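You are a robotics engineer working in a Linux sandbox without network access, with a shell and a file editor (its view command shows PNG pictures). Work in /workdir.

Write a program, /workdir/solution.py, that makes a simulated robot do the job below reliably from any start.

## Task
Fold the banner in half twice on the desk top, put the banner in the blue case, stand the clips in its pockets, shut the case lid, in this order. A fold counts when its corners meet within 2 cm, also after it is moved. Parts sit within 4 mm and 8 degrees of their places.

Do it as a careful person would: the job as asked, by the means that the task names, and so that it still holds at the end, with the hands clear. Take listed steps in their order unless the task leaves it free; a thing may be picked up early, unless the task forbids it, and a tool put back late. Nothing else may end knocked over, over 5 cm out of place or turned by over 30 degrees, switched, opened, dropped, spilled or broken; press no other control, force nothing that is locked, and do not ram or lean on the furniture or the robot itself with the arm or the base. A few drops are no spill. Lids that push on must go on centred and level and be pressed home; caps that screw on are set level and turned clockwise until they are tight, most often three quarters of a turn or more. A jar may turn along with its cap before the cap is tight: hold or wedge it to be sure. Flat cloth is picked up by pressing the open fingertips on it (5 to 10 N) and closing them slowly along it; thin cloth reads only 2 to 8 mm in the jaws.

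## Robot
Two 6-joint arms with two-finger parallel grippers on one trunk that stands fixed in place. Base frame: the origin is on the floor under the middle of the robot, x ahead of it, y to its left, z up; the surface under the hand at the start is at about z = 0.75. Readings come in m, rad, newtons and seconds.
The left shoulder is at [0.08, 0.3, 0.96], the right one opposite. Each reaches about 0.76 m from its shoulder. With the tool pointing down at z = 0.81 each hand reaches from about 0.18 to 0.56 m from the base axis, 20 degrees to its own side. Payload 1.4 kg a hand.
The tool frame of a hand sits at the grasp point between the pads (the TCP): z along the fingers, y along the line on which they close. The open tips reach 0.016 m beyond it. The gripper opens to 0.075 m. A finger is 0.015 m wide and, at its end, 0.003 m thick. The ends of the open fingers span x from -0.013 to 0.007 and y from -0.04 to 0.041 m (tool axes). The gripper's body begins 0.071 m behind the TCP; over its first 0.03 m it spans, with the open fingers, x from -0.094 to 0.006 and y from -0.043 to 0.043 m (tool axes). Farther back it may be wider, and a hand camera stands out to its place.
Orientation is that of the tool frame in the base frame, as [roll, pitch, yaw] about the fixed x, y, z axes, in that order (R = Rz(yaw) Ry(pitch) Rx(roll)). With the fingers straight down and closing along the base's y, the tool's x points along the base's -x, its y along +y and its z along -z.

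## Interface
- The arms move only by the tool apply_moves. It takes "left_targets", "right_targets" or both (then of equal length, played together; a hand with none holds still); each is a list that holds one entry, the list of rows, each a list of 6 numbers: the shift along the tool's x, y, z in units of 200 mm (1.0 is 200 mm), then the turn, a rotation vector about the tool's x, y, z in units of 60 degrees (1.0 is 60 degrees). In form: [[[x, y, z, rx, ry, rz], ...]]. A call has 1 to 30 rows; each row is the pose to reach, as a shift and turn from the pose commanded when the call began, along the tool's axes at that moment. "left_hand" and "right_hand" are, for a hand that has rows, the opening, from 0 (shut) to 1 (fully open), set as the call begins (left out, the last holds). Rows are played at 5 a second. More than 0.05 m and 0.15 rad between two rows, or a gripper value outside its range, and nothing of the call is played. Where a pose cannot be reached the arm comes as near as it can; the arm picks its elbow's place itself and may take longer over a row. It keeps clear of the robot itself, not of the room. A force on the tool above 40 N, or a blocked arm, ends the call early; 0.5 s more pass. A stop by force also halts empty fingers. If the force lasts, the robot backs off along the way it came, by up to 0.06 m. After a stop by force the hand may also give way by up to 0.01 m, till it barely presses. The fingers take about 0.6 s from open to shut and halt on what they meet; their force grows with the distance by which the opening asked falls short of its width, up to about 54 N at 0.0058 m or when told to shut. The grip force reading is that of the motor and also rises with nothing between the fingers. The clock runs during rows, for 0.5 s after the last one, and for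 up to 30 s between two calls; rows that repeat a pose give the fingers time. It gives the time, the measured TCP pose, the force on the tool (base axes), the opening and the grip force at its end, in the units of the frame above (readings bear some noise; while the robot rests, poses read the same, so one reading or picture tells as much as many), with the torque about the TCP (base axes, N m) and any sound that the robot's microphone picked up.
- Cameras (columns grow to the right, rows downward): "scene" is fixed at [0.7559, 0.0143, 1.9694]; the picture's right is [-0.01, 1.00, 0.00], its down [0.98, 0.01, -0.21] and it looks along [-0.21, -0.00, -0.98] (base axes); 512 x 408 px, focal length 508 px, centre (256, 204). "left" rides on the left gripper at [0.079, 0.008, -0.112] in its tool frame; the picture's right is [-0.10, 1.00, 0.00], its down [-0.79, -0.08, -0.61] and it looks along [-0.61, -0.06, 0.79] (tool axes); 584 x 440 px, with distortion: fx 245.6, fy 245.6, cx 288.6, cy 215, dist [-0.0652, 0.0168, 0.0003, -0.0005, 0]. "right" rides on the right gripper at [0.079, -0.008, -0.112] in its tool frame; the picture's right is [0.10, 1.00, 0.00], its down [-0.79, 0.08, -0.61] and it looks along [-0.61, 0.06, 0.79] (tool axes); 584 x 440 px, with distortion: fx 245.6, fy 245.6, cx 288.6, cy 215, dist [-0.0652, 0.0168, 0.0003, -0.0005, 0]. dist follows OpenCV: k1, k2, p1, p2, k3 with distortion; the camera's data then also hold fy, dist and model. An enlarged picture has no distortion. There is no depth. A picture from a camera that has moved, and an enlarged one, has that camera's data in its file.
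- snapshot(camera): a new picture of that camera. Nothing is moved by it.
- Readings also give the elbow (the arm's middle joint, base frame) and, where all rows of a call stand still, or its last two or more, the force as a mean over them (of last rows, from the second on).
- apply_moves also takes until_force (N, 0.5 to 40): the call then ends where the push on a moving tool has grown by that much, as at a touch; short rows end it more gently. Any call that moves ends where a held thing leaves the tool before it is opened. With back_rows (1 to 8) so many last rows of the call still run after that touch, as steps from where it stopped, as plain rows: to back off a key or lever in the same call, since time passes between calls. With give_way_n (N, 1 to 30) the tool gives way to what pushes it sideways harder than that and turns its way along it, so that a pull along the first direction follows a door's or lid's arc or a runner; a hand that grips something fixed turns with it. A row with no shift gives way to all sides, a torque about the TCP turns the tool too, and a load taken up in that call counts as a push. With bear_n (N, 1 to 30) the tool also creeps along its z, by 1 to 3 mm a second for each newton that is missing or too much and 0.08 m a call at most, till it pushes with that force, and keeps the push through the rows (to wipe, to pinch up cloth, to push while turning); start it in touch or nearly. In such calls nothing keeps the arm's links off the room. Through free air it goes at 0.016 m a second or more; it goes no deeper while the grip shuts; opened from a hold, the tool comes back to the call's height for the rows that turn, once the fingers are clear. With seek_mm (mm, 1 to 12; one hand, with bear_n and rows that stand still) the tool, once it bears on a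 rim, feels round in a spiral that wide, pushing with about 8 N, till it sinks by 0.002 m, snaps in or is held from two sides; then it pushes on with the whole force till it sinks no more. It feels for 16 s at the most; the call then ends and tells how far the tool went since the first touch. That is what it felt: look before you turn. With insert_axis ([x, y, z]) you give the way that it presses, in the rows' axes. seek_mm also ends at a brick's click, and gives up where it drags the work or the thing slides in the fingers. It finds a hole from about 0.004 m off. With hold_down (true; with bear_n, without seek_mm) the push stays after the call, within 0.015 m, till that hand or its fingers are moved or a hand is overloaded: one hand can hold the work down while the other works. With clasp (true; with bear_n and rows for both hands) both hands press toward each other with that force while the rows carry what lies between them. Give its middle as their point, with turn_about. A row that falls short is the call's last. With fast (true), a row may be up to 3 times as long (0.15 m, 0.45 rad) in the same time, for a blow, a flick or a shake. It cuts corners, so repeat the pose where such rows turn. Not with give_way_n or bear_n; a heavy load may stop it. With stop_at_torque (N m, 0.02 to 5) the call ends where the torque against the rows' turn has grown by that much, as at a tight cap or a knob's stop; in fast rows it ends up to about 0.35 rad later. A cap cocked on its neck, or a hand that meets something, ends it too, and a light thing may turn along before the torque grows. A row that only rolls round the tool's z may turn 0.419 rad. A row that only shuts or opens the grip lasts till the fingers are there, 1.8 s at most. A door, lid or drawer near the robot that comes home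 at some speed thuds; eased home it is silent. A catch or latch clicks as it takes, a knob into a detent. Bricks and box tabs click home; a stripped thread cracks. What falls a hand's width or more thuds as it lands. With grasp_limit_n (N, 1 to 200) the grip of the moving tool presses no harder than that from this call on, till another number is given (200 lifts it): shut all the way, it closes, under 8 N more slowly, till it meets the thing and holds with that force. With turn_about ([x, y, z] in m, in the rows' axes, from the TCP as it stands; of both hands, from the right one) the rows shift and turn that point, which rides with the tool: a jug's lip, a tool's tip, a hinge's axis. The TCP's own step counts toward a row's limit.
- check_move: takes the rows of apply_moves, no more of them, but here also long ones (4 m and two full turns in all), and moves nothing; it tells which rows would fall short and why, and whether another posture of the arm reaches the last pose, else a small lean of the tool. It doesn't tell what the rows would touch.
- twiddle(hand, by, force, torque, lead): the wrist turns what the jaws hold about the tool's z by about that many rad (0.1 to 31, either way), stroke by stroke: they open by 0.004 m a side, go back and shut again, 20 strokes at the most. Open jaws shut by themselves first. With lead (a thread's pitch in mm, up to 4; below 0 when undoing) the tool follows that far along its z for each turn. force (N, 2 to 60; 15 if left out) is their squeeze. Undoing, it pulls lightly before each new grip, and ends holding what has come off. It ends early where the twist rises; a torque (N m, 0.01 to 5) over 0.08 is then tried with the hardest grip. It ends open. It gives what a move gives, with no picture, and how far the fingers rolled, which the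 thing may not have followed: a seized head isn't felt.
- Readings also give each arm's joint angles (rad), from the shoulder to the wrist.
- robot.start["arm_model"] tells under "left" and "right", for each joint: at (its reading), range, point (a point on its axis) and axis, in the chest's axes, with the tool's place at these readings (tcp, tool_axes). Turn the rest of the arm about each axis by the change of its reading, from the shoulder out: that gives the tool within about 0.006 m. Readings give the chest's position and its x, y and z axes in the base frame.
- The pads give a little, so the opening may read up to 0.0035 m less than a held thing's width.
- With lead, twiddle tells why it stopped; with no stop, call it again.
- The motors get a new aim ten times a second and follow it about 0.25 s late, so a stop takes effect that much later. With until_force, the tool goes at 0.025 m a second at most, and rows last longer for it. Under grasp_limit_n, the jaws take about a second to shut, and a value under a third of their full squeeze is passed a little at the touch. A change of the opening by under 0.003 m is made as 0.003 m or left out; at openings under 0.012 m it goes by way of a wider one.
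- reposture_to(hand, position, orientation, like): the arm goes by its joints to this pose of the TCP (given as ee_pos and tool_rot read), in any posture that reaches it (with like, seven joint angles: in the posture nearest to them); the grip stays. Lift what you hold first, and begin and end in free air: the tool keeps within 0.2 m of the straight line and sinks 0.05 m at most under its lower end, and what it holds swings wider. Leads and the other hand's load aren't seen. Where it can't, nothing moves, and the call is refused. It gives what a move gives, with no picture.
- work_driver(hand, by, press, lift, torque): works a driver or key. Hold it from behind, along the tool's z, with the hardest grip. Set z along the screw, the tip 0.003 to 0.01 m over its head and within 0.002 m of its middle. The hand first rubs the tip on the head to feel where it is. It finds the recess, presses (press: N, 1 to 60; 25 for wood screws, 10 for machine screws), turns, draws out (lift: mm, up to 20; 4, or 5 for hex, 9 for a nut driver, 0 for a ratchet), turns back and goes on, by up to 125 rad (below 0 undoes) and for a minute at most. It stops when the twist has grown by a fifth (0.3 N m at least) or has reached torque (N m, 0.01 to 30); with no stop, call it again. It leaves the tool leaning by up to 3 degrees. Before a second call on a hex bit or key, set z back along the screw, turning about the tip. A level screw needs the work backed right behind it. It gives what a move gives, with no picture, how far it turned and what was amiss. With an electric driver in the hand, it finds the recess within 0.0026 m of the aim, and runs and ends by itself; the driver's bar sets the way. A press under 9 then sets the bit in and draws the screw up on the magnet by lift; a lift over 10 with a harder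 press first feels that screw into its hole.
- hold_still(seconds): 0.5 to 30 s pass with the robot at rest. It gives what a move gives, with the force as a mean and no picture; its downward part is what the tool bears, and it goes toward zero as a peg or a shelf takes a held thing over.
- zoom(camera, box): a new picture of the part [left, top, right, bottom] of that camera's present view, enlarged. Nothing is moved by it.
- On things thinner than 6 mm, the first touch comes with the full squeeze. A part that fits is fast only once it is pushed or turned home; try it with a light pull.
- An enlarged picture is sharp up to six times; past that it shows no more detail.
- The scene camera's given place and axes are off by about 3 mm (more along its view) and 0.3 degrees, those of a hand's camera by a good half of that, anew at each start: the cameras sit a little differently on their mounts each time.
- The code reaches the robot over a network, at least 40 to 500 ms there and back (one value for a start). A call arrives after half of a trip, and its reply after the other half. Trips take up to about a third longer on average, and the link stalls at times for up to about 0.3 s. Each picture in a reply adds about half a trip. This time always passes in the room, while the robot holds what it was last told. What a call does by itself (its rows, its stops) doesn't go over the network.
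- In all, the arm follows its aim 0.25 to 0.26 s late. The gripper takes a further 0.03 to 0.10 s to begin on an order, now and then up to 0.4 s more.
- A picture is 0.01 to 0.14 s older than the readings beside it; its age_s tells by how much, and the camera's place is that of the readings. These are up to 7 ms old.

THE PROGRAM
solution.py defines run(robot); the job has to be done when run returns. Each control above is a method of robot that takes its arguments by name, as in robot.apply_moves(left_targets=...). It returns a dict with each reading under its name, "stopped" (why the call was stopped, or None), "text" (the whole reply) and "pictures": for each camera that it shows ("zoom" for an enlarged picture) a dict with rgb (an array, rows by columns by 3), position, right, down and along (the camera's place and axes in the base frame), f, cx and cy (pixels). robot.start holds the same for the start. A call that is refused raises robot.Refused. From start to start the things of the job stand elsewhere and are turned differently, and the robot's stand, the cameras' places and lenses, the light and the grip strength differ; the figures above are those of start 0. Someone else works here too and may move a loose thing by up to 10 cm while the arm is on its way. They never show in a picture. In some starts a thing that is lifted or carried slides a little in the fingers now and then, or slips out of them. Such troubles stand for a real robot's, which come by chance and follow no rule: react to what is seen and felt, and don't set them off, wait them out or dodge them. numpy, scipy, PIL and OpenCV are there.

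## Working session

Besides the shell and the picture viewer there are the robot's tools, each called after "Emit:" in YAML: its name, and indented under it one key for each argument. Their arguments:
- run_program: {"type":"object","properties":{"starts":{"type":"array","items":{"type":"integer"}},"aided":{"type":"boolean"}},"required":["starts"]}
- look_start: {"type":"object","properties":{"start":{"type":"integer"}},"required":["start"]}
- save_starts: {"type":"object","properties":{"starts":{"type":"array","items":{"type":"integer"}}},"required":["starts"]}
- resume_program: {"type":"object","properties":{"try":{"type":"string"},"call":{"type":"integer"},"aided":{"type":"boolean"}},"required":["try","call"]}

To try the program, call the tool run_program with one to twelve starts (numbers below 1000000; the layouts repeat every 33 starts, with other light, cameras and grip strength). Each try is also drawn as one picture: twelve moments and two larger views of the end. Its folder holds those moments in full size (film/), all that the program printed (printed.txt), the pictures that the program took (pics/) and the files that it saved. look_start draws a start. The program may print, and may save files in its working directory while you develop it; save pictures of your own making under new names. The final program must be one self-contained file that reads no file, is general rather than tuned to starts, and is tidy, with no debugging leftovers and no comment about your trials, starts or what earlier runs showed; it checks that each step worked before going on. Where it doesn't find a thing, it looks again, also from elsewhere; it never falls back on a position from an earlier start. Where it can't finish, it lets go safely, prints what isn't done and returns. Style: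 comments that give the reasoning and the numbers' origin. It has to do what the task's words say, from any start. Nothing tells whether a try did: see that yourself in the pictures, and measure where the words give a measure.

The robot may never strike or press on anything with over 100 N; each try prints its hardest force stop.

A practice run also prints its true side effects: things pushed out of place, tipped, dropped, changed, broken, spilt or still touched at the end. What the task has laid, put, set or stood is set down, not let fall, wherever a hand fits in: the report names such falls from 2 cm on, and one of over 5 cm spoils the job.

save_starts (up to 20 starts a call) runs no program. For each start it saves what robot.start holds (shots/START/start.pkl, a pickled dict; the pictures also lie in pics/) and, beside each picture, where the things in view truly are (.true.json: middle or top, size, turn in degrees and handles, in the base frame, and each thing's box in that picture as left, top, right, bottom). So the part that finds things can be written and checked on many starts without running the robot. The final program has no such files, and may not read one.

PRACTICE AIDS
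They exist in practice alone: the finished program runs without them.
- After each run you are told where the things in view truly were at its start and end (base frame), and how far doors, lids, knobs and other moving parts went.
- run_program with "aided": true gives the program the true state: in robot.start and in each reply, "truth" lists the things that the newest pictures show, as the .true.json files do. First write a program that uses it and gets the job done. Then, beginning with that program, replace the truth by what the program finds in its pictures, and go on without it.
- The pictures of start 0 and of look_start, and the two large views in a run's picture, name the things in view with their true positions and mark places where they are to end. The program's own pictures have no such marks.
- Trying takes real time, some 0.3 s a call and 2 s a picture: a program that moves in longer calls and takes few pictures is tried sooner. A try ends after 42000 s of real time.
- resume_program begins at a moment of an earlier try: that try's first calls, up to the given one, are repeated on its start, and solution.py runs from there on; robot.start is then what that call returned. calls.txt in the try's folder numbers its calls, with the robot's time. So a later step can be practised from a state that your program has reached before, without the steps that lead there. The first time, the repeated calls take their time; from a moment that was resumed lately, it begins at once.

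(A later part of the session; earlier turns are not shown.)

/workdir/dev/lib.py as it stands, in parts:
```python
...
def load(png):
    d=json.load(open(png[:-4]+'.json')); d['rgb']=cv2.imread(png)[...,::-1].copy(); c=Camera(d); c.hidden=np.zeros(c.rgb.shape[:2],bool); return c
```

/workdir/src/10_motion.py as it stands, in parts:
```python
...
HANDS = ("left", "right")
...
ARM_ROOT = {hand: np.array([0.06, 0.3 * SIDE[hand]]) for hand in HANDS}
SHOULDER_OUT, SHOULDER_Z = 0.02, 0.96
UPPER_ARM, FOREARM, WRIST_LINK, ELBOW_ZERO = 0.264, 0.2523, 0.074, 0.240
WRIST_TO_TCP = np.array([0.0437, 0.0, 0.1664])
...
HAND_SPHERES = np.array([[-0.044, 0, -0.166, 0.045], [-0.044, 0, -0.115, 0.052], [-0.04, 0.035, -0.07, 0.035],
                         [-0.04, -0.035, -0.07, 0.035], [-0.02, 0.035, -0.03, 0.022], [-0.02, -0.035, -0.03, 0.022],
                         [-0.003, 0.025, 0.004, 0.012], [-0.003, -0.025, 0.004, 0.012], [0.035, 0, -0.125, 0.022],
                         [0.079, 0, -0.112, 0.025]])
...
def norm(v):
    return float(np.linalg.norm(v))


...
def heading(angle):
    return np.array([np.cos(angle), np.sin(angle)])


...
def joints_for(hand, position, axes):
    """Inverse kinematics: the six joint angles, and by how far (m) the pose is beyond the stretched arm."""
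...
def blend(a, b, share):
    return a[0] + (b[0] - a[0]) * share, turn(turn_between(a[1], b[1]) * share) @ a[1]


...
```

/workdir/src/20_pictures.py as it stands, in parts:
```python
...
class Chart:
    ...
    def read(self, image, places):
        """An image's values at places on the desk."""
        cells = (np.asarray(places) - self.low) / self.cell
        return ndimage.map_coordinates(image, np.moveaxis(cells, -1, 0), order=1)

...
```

```bash
cd /workdir && cat > dev/t7.py <<'E'
import pickle,glob,re,collections
exec(open('/workdir/src/10_motion.py').read())
np.set_printoptions(precision=3,suppress=True,linewidth=200)
B,F=pickle.load(open('/tmp/BF.pkl','rb'))
def frames(h,pose):
    p,R=pose; sw,sh,el,wr=joints_for(h,p,R)[0][:4]
    al=lambda s:np.append(np.sin(s)*heading(sw),np.cos(s))
    S=np.append(ARM_ROOT[h]+SHOULDER_OUT*heading(sw),SHOULDER_Z); E=S+UPPER_ARM*al(sh)
    return np.array([S,E,al(sh+el-ELBOW_ZERO),al(sh+el-ELBOW_ZERO-np.pi/2),p-R@WRIST_TO_TCP,al(sh+el+wr),al(sh+el+wr-np.pi/2),p,*R.T])
def pack(L): return [np.array([frames(h,b[0][h]) for b in L]) for h in HANDS],np.array([b[1] for b in L])
PB,gB=pack(B); PF,gF=pack(F)
# params
x0=dict(up=[.04,.04],fore=[.05]*6,foff=[0]*6,motor=[0,.055,.042],hand=HAND_SPHERES[[0,1,2,4,6,8,9]][:,:].ravel())
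keys=list(x0); sizes=[len(x0[k]) for k in keys]; v0=np.concatenate([x0[k] for k in keys]).astype(float)
def un(v): return dict(zip(keys,np.split(v,np.cumsum(sizes)[:-1])))
def spheres(Fr,q):
    S,E,f,fn,W,a,an,p,X,Y,Z=[Fr[:,k] for k in range(11)]
    M=[S+(E-S)*s for s in (.5,.75)]; r=list(q['up'])
    for s,rr,o in zip(np.linspace(0,FOREARM,6),q['fore'],q['foff']): M.append(E+f*s+fn*o); r.append(rr)
    M.append(W+a*q['motor'][0]+an*q['motor'][1]); r.append(q['motor'][2])
    for k,(x,y,z,rr) in enumerate(q['hand'].reshape(-1,4)):
        for yy in ((y,-y) if k in(2,3,4) else (0,)): M.append(p+x*X+yy*Y+z*Z); r.append(rr)
    return np.stack(M,1),np.array(r)
def gap(P,q):
    (l,r),(m,_)=spheres(P[0],q),spheres(P[1],q)
    return (np.linalg.norm(l[:,:,None]-m[:,None],axis=-1)-r[:,None]-r).reshape(len(l),-1).min(1)
def res(v):
    q=un(v); return np.concatenate([gap(PB,q)/.003,np.minimum(gap(PF,q),0)/.003,(v-v0)/.012])
r=least_squares(res,v0,loss='soft_l1',x_scale=.01); q=un(r.x)
for k in q: print(k,q[k].reshape(-1,4) if k=='hand' else q[k])
print(np.percentile(gap(PB,q),[0,1,5,25,50,75,95,99,100]),np.percentile(gap(PF,q),[0,5,25]))
# body
D=sum([pickle.load(open(f,'rb')) for f in sorted(glob.glob('runs/022_*/D.pkl'))],[])
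Bb=[];Fb=[]
for R,t,g,_ in D:
    if len(R)==1:
        (h,R),=R.items(); m=re.search(r'\(row (\d+): the arm would meet the robot',t)
        if m and int(m[1])>1: k=int(m[1])-1; Bb.append(frames(h,blend(R[k-1],R[k],.5)))
        elif 'every' in t: Fb.append(frames(h,R[-1]))
    elif 'every' in t: Fb+= [frames(h,R[h][-1]) for h in R]
Bb,Fb=np.array(Bb),np.array(Fb); print(len(Bb),len(Fb))
def body(Fr,w):
    M,r=spheres(Fr,q); M,r=M[:,2:],r[2:]; A=np.abs(M)
    return np.min([(np.linalg.norm(np.maximum(A-b,0),axis=-1)-r).min(1) for b in w.reshape(-1,3)],0)
for w0 in ([.163,.44,.85],[.163,.44,.85,.1,.1,1.3],[.163,.44,.85,.1,.1,1.3,.12,.36,.95]):
    w0=np.array(w0); rr=least_squares(lambda w:np.concatenate([body(Bb,w)/.003,np.minimum(body(Fb,w),0)/.003,(w-w0)/.1]),w0,loss='soft_l1',x_scale=.01)
    print(rr.x,np.percentile(body(Bb,rr.x),[0,5,25,50,75,95,100]),np.percentile(body(Fb,rr.x),[0,2,5]))
g=body(Bb,np.array([.163,.44,.85])); print([ (Bb[i,7].round(2).tolist(),round(g[i],3)) for i in np.argsort(-g)[:25]])
E
python3 dev/t7.py
```

```text
up [0.037 0.041]
fore [0.053 0.08  0.035 0.038 0.032 0.051]
foff [-0.038  0.051  0.012  0.026 -0.018 -0.014]
motor [0.001 0.062 0.037]
hand [[-0.044  0.    -0.169  0.036]
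 [-0.096  0.    -0.09   0.013]
 [-0.069  0.047 -0.091  0.005]
 [-0.021  0.032 -0.027  0.022]
 [-0.003  0.025  0.004  0.012]
 [ 0.046  0.    -0.126  0.003]
 [ 0.1   -0.    -0.129  0.004]]
[-0.014 -0.011 -0.007 -0.002  0.     0.003  0.008  0.013  0.024] [-0.015 -0.003  0.003]
210 1054
[0.166 0.44  0.871] [-0.022 -0.014 -0.005 -0.003  0.004  0.013  0.039] [-0.012  0.004  0.013]
[0.166 0.44  0.871 0.097 0.104 0.884] [-0.022 -0.014 -0.005 -0.003  0.004  0.013  0.04 ] [-0.012  0.003  0.013]
[ 0.165  0.44   0.871  0.052 -0.004  1.281  0.097  0.36   0.977] [-0.022 -0.013 -0.005 -0.003  0.004  0.013  0.025] [-0.012 -0.     0.01 ]
[([0.23, 0.19, 0.88], np.float64(0.048)), ([0.22, -0.19, 0.89], np.float64(0.046)), ([0.24, -0.14, 0.79], np.float64(0.033)), ([0.21, 0.25, 0.77], np.float64(0.032)), ([0.21, -0.3, 0.85], np.float64(0.031)), ([0.23, -0.03, 0.77], np.float64(0.027)), ([0.22, 0.11, 0.77], np.float64(0.027)), ([0.21, 0.24, 0.77], np.float64(0.027)), ([0.26, -0.09, 0.77], np.float64(0.027)), ([0.24, -0.0, 0.77], np.float64(0.027)), ([0.25, 0.2, 0.86], np.float64(0.026)), ([0.23, 0.17, 0.77], np.float64(0.025)), ([0.26, -0.24, 0.77], np.float64(0.025)), ([0.26, 0.17, 0.77], np.float64(0.024)), ([0.25, 0.0, 0.77], np.float64(0.024)), ([0.23, -0.17, 0.77], np.float64(0.024)), ([0.24, -0.27, 0.77], np.float64(0.023)), ([0.25, 0.2, 0.77], np.float64(0.023)), ([0.25, 0.12, 0.77], np.float64(0.023)), ([0.27, 0.27, 0.77], np.float64(0.022)), ([0.25, -0.1, 0.77], np.float64(0.022)), ([0.25, -0.09, 0.77], np.float64(0.021)), ([0.26, 0.05, 0.77], np.float64(0.021)), ([0.26, -0.0, 0.77], np.float64(0.021)), ([0.27, 0.14, 0.77], np.float64(0.02))]
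```

```bash
cd /workdir && wc -l src/*.py dev/dbg.py && cat src/10_motion.py src/20_pictures.py
```

```text
   349 src/10_motion.py
   109 src/20_pictures.py
   132 src/25_fitting.py
    71 src/27_models.py
   132 src/30_bannerview.py
    47 src/35_clipview.py
   157 src/40_eyes.py
    91 src/45_calibration.py
    83 src/48_crew.py
   226 src/50_cloth.py
   153 src/55_spread.py
   132 src/60_fold.py
    65 src/65_stow.py
   260 src/70_clips.py
    69 src/80_lid.py
   148 dev/dbg.py
  2224 total
from copy import copy
from functools import lru_cache
from itertools import chain, product

import numpy as np
import cv2
from scipy import ndimage
from scipy.optimize import least_squares
from scipy.spatial.transform import Rotation

# ---------------------------------------------------------------------------------------------
# Geometry of the arms
# ---------------------------------------------------------------------------------------------

HANDS = ("left", "right")
SIDE = {"left": 1.0, "right": -1.0}
OTHER = {"left": "right", "right": "left"}
DESK_Z = 0.75
TIP = 0.016  # the fingertips reach this far beyond the TCP
FULL_GAP = 0.075
ROW_TIME, LONGEST_ROW = 0.2, 0.11
UP = np.array([0.0, 0.0, 1.0])
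POINTING_DOWN = np.diag([-1.0, 1.0, -1.0])

# Link sizes and joint ranges, read off robot.start["arm_model"].
ARM_ROOT = {hand: np.array([0.06, 0.3 * SIDE[hand]]) for hand in HANDS}
SHOULDER_OUT, SHOULDER_Z = 0.02, 0.96
UPPER_ARM, FOREARM, WRIST_LINK, ELBOW_ZERO = 0.264, 0.2523, 0.074, 0.240
WRIST_TO_TCP = np.array([0.0437, 0.0, 0.1664])
JOINT_LOW = np.array([-2.58, -1.536, 0.30, -1.536, -1.536, -2.059])
JOINT_HIGH = np.array([2.58, 2.059, 3.054, 1.536, 1.536, 2.059])
MOST_TWIST = 1.92  # of the hand's yaw from the arm's own direction: the last joint's range, less a margin
# Friction stops each joint short of its command; this is four fifths of that angle, so as not to overshoot.
JOINT_DRAG = np.radians([0.25, 1.0, 0.8, 0.6, 0.35, 0.6])
# Spheres (x, y, z, radius in the tool's axes) round wrist, gripper, fingers and camera, sized from pictures.
HAND_SPHERES = np.array([[-0.044, 0, -0.166, 0.045], [-0.044, 0, -0.115, 0.052], [-0.04, 0.035, -0.07, 0.035],
                         [-0.04, -0.035, -0.07, 0.035], [-0.02, 0.035, -0.03, 0.022], [-0.02, -0.035, -0.03, 0.022],
                         [-0.003, 0.025, 0.004, 0.012], [-0.003, -0.025, 0.004, 0.012], [0.035, 0, -0.125, 0.022],
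                         [0.079, 0, -0.112, 0.025]])


class Trouble(Exception):
    """A step failed in a way that the program cannot mend."""


def unit(v):
    return np.asarray(v, float) / (np.linalg.norm(v) + 1e-12)


def norm(v):
    return float(np.linalg.norm(v))


def wrap(angle, period=2 * np.pi):
    return (angle + period / 2) % period - period / 2


def bearing(v):
    return float(np.arctan2(v[1], v[0]))


def heading(angle):
    return np.array([np.cos(angle), np.sin(angle)])


def across(v):
    """The plane vector v turned a quarter turn to the left."""
    return np.array([-v[1], v[0]])


def at(xy, height):
    """The point this high above the desk."""
    return np.array([xy[0], xy[1], DESK_Z + height])


def turn(rotvec):
    return cv2.Rodrigues(np.asarray(rotvec, float))[0]


def yawed(yaw):
    return turn(UP * yaw)


def turn_between(a, b):
    """Rotation vector, in base axes, that takes orientation a to b."""
    return Rotation.from_matrix(b @ a.T).as_rotvec()


def tool(yaw, tilt=0.0, toward=None):
    """Fingers down, closing across the direction yaw, then swung out by tilt toward a bearing."""
    toward = yaw if toward is None else toward
    axis = np.array([np.sin(toward), -np.cos(toward), 0.0])
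    return turn(axis * tilt) @ turn(UP * yaw) @ POINTING_DOWN


def outward(hand, point):
    """The bearing of a point as seen from the arm's first joint."""
    return bearing(np.asarray(point)[:2] - ARM_ROOT[hand])


def joints_for(hand, position, axes):
    """Inverse kinematics: the six joint angles, and by how far (m) the pose is beyond the stretched arm."""
    wrist = position - axes @ WRIST_TO_TCP
    swing = outward(hand, wrist)
    local = turn(-UP * swing) @ axes
    sideways = np.arcsin(np.clip(local[1, 2], -1, 1))
    pitch = np.arctan2(local[0, 2], local[2, 2]) % (2 * np.pi)
    roll = bearing(((turn([0, pitch, 0]) @ turn([-sideways, 0, 0])).T @ local)[:, 0])
    out = norm(wrist[:2] - ARM_ROOT[hand]) - SHOULDER_OUT - WRIST_LINK * np.sin(pitch)
    up = wrist[2] - SHOULDER_Z - WRIST_LINK * np.cos(pitch)
    span = np.hypot(out, up)
    bend = np.arccos(np.clip((span**2 - UPPER_ARM**2 - FOREARM**2) / (2 * UPPER_ARM * FOREARM), -1, 1))
    shoulder = np.arctan2(out, up) - np.arctan2(FOREARM * np.sin(bend), UPPER_ARM + FOREARM * np.cos(bend))
    elbow = bend + ELBOW_ZERO
    joints = np.array([swing, shoulder, elbow, wrap(pitch - shoulder - elbow), sideways, roll])
    return joints, max(0.0, span - UPPER_ARM - FOREARM)


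def pose_for(hand, joints):
    """Forward kinematics."""
    swing, shoulder, elbow, wrist, sideways, roll = joints
    slopes = np.array([shoulder, shoulder + elbow - ELBOW_ZERO, shoulder + elbow + wrist])
    links = np.array([UPPER_ARM, FOREARM, WRIST_LINK])
    centre = np.append(ARM_ROOT[hand] + heading(swing) * (SHOULDER_OUT + links @ np.sin(slopes)),
                       SHOULDER_Z + links @ np.cos(slopes))
    axes = turn(UP * swing) @ turn([0, slopes[2], 0]) @ turn([-sideways, 0, 0]) @ turn(UP * roll)
    return centre + axes @ WRIST_TO_TCP, axes


def jacobian(hand, joints):
    """Shift and turn of the tool (rows) for each joint (columns)."""
    position, axes = pose_for(hand, joints)
    nudged = [pose_for(hand, joints + 1e-5 * step) for step in np.eye(6)]
    return np.array([np.append(p - position, turn_between(axes, r)) for p, r in nudged]).T / 1e-5


def joint_room(hand, position, axes):
    """How far (rad) the joint nearest to a limit stays from it at this pose; below 0 if out of reach."""
    joints, beyond = joints_for(hand, position, axes)
    return float(np.minimum(joints - JOINT_LOW, JOINT_HIGH - joints).min()) - 10 * beyond


def blend(a, b, share):
    return a[0] + (b[0] - a[0]) * share, turn(turn_between(a[1], b[1]) * share) @ a[1]


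def stride(a, b):
    """The distance between two poses; as in a row's limits, 3 rad count as a metre."""
    return max(norm(b[0] - a[0]), norm(turn_between(a[1], b[1])) / 3)


def within_reach(hand, pose):
    """The pose, with the fingers swung outward as far as it takes to keep the joints off their limits."""
    point, axes = pose
    pivot = np.append(-across(heading(outward(hand, point))), 0)
    best, most = pose, -np.inf
    for tilt in np.arange(0, 1.2, 0.03):
        leaning = turn(pivot * tilt) @ axes
        room = joint_room(hand, point, leaning)
        if room > 0.05:
            return point, leaning
        if room > most + 0.01:
            best, most = (point, leaning), room
    return best


def swung(hand, a, b, share):
    """A pose between a and b on an arc round the arm's root, on which no joint turns the long way round."""
    polar = [np.array([outward(hand, p), norm(p[:2] - ARM_ROOT[hand]), p[2]]) for p, _ in (a, b)]
    swing, radius, z = polar[0] + share * (polar[1] - polar[0])
    joints = [joints_for(hand, *pose)[0] for pose in (a, b)]
    axes = pose_for(hand, joints[0] + share * (joints[1] - joints[0]))[1]
    return np.append(ARM_ROOT[hand] + radius * heading(swing), z), axes


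def arm_spheres(hand, pose):
    """Middles and radii of spheres that hold the arm from the elbow on."""
    point, axes = pose
    swing, shoulder, elbow, wrist = joints_for(hand, point, axes)[0][:4]

    def along(slope):
        return np.append(np.sin(slope) * heading(swing), np.cos(slope))

    joint = np.append(ARM_ROOT[hand] + SHOULDER_OUT * heading(swing), SHOULDER_Z) + UPPER_ARM * along(shoulder)
    forearm = joint + np.outer(np.linspace(0, FOREARM, 5), along(shoulder + elbow - ELBOW_ZERO))
    motor = point - axes @ WRIST_TO_TCP + 0.055 * along(shoulder + elbow + wrist - np.pi / 2)
    middles = np.vstack([forearm, motor, point + HAND_SPHERES[:, :3] @ axes.T])
    return middles, np.concatenate([[0.05] * 5, [0.042], HAND_SPHERES[:, 3]])


def between_arms(poses):
    """How far the two arms stay from each other."""
    (left, left_radii), (right, right_radii) = (arm_spheres(hand, poses[hand]) for hand in HANDS)
    return float((np.linalg.norm(left[:, None] - right, axis=-1) - left_radii[:, None] - right_radii).min())


def off_trunk(hand, pose):
    """How far the hand stays from the beam that carries the arms, whose corner was measured in pictures."""
    middles, radii = arm_spheres(hand, pose)
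    return float((np.linalg.norm(np.maximum(np.abs(middles) - [0.163, 0.44, 0.85], 0), axis=1) - radii).min())


def yaw_of(axes):
    """The yaw that tool() was given, for a tool that leans by less than a quarter turn."""
    lean = np.cross(axes[:, 2], -UP)
    return bearing(turn(unit(lean) * np.arccos(np.clip(-axes[2, 2], -1, 1))) @ -axes[:, 0])


def upright(hand, point, yaw=None, room=0.15):
    """The pose at a point with the fingers as near to vertical as the reach allows."""
    point, out = np.array(point, float), outward(hand, point)
    yaw = out if yaw is None else out + np.clip(wrap(yaw - out), -1.8, 1.8)
    poses = [(point, tool(yaw, tilt, out)) for tilt in np.arange(0, 1.6, 0.04)]
    rooms = [min(joint_room(hand, *pose), room) for pose in poses]
    return poses[int(np.argmax(rooms))]


def fingertips(pose):
    return pose[0] + TIP * pose[1][:, 2]


def fingertips_at(hand, point, axes):
    """The pose with the fingertips at a point, its axes turned and swung outward no more than the joints require."""
    out = outward(hand, point)
    twist = wrap(yaw_of(axes) - out)
    axes = yawed(np.clip(twist, -MOST_TWIST, MOST_TWIST) - twist) @ axes
    best, most = None, -np.inf
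    for tilt in np.arange(0, 1.6, 0.04):
        leaning = turn(np.append(-across(heading(out)), 0) * tilt) @ axes
        pose = point - TIP * leaning[:, 2], leaning
        room = joint_room(hand, *pose)
        if room > 0.11:
            return pose
        if room > most + 0.01:
            best, most = pose, room
    return best


class Arms:
    """Moves the hands to true poses in the base frame, making up for the joints' zero errors and friction."""

    def __init__(self, robot):
        self.robot = robot
        self.state = robot.start
        self.zero_error = {hand: np.zeros(6) for hand in HANDS}
        self.sent, self.aim, self.lead = {}, {}, {}
        self.clicks = 0
        for hand in HANDS:
            self.take_reading_as_aim(hand)

    def reading(self, hand):
        axes = Rotation.from_euler("xyz", self.state[hand + "_tool_rot"]).as_matrix()
        return np.array(self.state[hand + "_ee_pos"]), axes

    def joints(self, hand):
        return joints_for(hand, *self.reading(hand))[0] + self.zero_error[hand]

    def pose(self, hand):
        return pose_for(hand, self.joints(hand))

    def gap(self, hand):
        return self.state[hand + "_finger_gap"]

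    def set_zero_error(self, hand, zero_error):
        self.aim[hand] = pose_for(hand, joints_for(hand, *self.aim[hand])[0] + zero_error - self.zero_error[hand])
        self.zero_error[hand] = zero_error

    def take_reading_as_aim(self, hand):
        self.sent[hand], self.aim[hand], self.lead[hand] = self.reading(hand), self.pose(hand), np.zeros(6)

    def _commands(self, hand, poses):
        """The poses to ask for: each joint's command leads by its drag in the direction in which it moves."""
        commands, before = [], joints_for(hand, *self.aim[hand])[0]
        for pose in poses:
            joints, lead = joints_for(hand, *pose)[0], self.lead[hand]
            self.lead[hand] = np.clip(lead + 3 * (joints - before), np.minimum(lead, -JOINT_DRAG), np.maximum(lead, JOINT_DRAG))
            commands.append(pose_for(hand, np.clip(joints + self.lead[hand] - self.zero_error[hand], JOINT_LOW, JOINT_HIGH)))
            before = joints
        return commands

    def play(self, rows, gaps=None, **options):
        """One call of apply_moves. Returns why it was stopped, if it was."""
        commands = {hand: self._commands(hand, poses) for hand, poses in rows.items()}
        for hand, poses in commands.items():
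            origin, axes = self.sent[hand]
            options[hand + "_targets"] = [[
                (axes.T @ (p - origin) / 0.2).tolist() + (axes.T @ turn_between(axes, r) / (np.pi / 3)).tolist()
                for p, r in poses]]
            if max(map(stride, [self.sent[hand]] + poses, poses)) > 0.049:
                options["fast"] = True
        for hand, gap in (gaps or {}).items():
            options[hand + "_hand"] = float(np.clip(gap / FULL_GAP, 0, 1))
        self.state = self.robot.apply_moves(**options)
        self.clicks += "click" in self.state["text"]
        for hand, poses in rows.items():
            if self.state["stopped"]:
                self.take_reading_as_aim(hand)
            else:
                self.sent[hand], self.aim[hand] = commands[hand][-1], poses[-1]
        return self.state["stopped"]

    def follow(self, paths, speed=0.2, gaps=None, wait=0, **options):
        """Move the hands in step through their waypoints; speed is in m/s, or a list with one for each leg."""
        legs = len(next(iter(paths.values())))
        rows = {hand: [] for hand in paths}
        for leg, pace in enumerate(np.broadcast_to(speed, legs)):
            ends = {hand: (path[leg - 1] if leg else self.aim[hand], path[leg]) for hand, path in paths.items()}
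            count = max(1, int(np.ceil(max(stride(*pair) for pair in ends.values()) / (ROW_TIME * pace))))
            shares = np.arange(1, count + 1) / count
            if leg == legs - 1 and pace > 0.15:
                shares = np.insert(shares, -1, 1 - 0.25 / count)  # a gentle stop, as the wrist trails
            for hand, pair in ends.items():
                rows[hand] += [within_reach(hand, blend(*pair, share)) for share in shares]
        return self.play_all(rows, gaps, wait, **options)

    def play_all(self, rows, gaps=None, wait=0, **options):
        """Any number of rows; a hand that has fewer waits for the other."""
        count = max(map(len, rows.values())) + wait
        steps = {hand: [self.aim[hand]] for hand in rows}
        for index in range(count):
            ends = {hand: (steps[hand][-1], poses[min(index, len(poses) - 1)]) for hand, poses in rows.items()}
            parts = 1 + int(max(stride(*pair) for pair in ends.values()) / LONGEST_ROW)
            for hand, pair in ends.items():
                steps[hand] += [blend(*pair, part / parts) for part in range(1, parts + 1)]
        for first in range(1, len(next(iter(steps.values()))), 30):
            stopped = self.play({hand: poses[first:first + 30] for hand, poses in steps.items()}, gaps, **options)
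            if stopped:
                return stopped
        return None

    def go(self, hand, *waypoints, gap=None, **options):
        return self.follow({hand: list(waypoints)}, gaps=None if gap is None else {hand: gap}, **options)

    def grip(self, gaps, **options):
        return self.play({hand: [self.aim[hand]] for hand in gaps}, gaps, **options)

    def settle(self, hands, tolerance=0.001, tries=4):
        """Nudge the joints' commands till the hands, which must be free of contact, rest at their aims."""
        for _ in range(tries):
            off = [hand for hand in hands if stride(self.pose(hand), self.aim[hand]) > tolerance]
            if not off:
                return
            for hand in off:
                miss = joints_for(hand, *self.aim[hand])[0] - self.joints(hand)
                way = np.sign(miss)
                # A joint sticks till its command is a whole drag ahead; what it already has of that counts.
                lead = way * np.maximum(way * (self.lead[hand] + miss), 0.8 * JOINT_DRAG)
                self.lead[hand] = np.where(np.abs(miss) > 0.001, lead, self.lead[hand])
            self.play({hand: [self.aim[hand]] for hand in off})
# ---------------------------------------------------------------------------------------------
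# Pictures
# ---------------------------------------------------------------------------------------------


class Camera:
    """A picture together with the place that it was taken from."""

    def __init__(self, picture):
        self.rgb = np.asarray(picture["rgb"])
        self.position = np.array(picture["position"], float)
        self.axes = np.array([picture["right"], picture["down"], picture["along"]], float).T
        self.focal = np.array([picture["f"], picture.get("fy", picture["f"])], float)
        # The given centre counts from the picture's corner, the pixel indices from a pixel's middle.
        self.centre = np.array([picture["cx"], picture["cy"]], float) - 0.5
        self.lens = np.array(picture.get("dist", np.zeros(5)), float)

    def moved(self, change, pivot):
        """This camera shifted by change[:3] and turned about the pivot by change[3:]."""
        camera, spin = copy(self), turn(change[3:])
        camera.position, camera.axes = pivot + spin @ (self.position - pivot) + change[:3], spin @ self.axes
        return camera

    def pixels(self, points):
        local = (np.asarray(points) - self.position) @ self.axes
        depth = np.maximum(local[..., 2], 1e-3)
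        x, y = np.clip(local[..., 0] / depth, -3, 3), np.clip(local[..., 1] / depth, -3, 3)
        k1, k2, p1, p2, k3 = self.lens
        r2 = x * x + y * y
        radial = 1 + r2 * (k1 + r2 * (k2 + r2 * k3))
        bent = np.stack([x * radial + 2 * p1 * x * y + p2 * (r2 + 2 * x * x),
                         y * radial + p1 * (r2 + 2 * y * y) + 2 * p2 * x * y], -1)
        return bent * self.focal + self.centre

    def rays(self, pixels):
        flat = ((np.asarray(pixels, float) - self.centre) / self.focal).reshape(-1, 1, 2)
        straight = cv2.undistortPoints(flat, np.eye(3), self.lens).reshape(-1, 2)
        return np.column_stack([straight, np.ones(len(straight))]) @ self.axes.T

    def on_plane(self, pixels, height):
        rays = self.rays(pixels)
        reach = (DESK_Z + height - self.position[2]) / np.minimum(rays[:, 2], -1e-3)
        return (self.position + rays * reach[:, None])[:, :2]

    def sample(self, image, points, outside=0):
        """The values of an image of this camera where the points (an array of rows and columns) show."""
        where = self.pixels(points).astype(np.float32)
        return cv2.remap(image, where[..., 0], where[..., 1], cv2.INTER_LINEAR, borderValue=(outside,) * 4)


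def tints(rgb):
    """Logarithmic red-to-green and blue-to-green ratios, which shadows leave alone, and the brightness."""
    logs = np.log(cv2.GaussianBlur(rgb.astype(np.float32), (0, 0), 0.6) + 6)
    return logs[..., 0] - logs[..., 1], logs[..., 2] - logs[..., 1], logs.mean(-1)


def purpleness(rgb):
    """About 0.55 on the banner's ground, 0.15 on its print and near 0 on desk, robot, case and clips."""
    red, blue, _ = tints(rgb)
    return np.where(blue > -0.05, 0.55 * blue + 0.83 * red, np.minimum(0.55 * blue + 0.83 * red, 0)).astype(np.float32)


def blueness(rgb):
    """1 on the case, about a half on the banner and 0 on the desk, grey things and clips."""
    red, blue, _ = tints(rgb)
    return np.clip((blue - red - 0.1) / 0.7, 0, 1)


def orangeness(rgb):
    """1 on the clips and 0 on the desk, whose red tints were measured as over 0.4 and under 0.19; 0 on the banner."""
    red, blue, _ = tints(rgb)
    return np.clip((red - 0.14) / 0.3, 0, 1) * np.clip((0.05 - blue) / 0.25, 0, 1)


def disc(radius):
    return cv2.getStructuringElement(cv2.MORPH_ELLIPSE, (2 * radius + 1, 2 * radius + 1))


def covered(rgb):
    """The pixels of banner and clips, and those next to them."""
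    return cv2.dilate(((purpleness(rgb) > 0.3) | (orangeness(rgb) > 0.5)).astype(np.uint8), disc(3)) > 0


def fill_hull(mask, pixels):
    cv2.fillConvexPoly(mask, cv2.convexHull(np.clip(pixels, -4000, 4000).round().astype(np.int32)), 1)


def box_corners(low, high):
    return np.array(list(product(*zip(low, high))))


class Chart:
    """A level rectangle over the desk as a grid of cells: rows run along x, columns along y."""

    def __init__(self, low, high, height=0.0, cell=0.001):
        self.low, self.cell = np.array(low, float), cell
        x, y = (np.arange(low[k], high[k], cell) for k in (0, 1))
        self.points = np.stack([*np.meshgrid(x, y, indexing="ij"), np.full((len(x), len(y)), DESK_Z + height)], -1)

    def read(self, image, places):
        """An image's values at places on the desk."""
        cells = (np.asarray(places) - self.low) / self.cell
        return ndimage.map_coordinates(image, np.moveaxis(cells, -1, 0), order=1)

    def outline(self, mask):
        """The longest outline in a mask, counterclockwise on the desk."""
        contours, _ = cv2.findContours(mask.astype(np.uint8), cv2.RETR_EXTERNAL, cv2.CHAIN_APPROX_NONE)
        line = self.low + max(contours, key=len)[:, 0, ::-1] * self.cell
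        return line if cv2.contourArea(line.astype(np.float32), True) > 0 else line[::-1]
```

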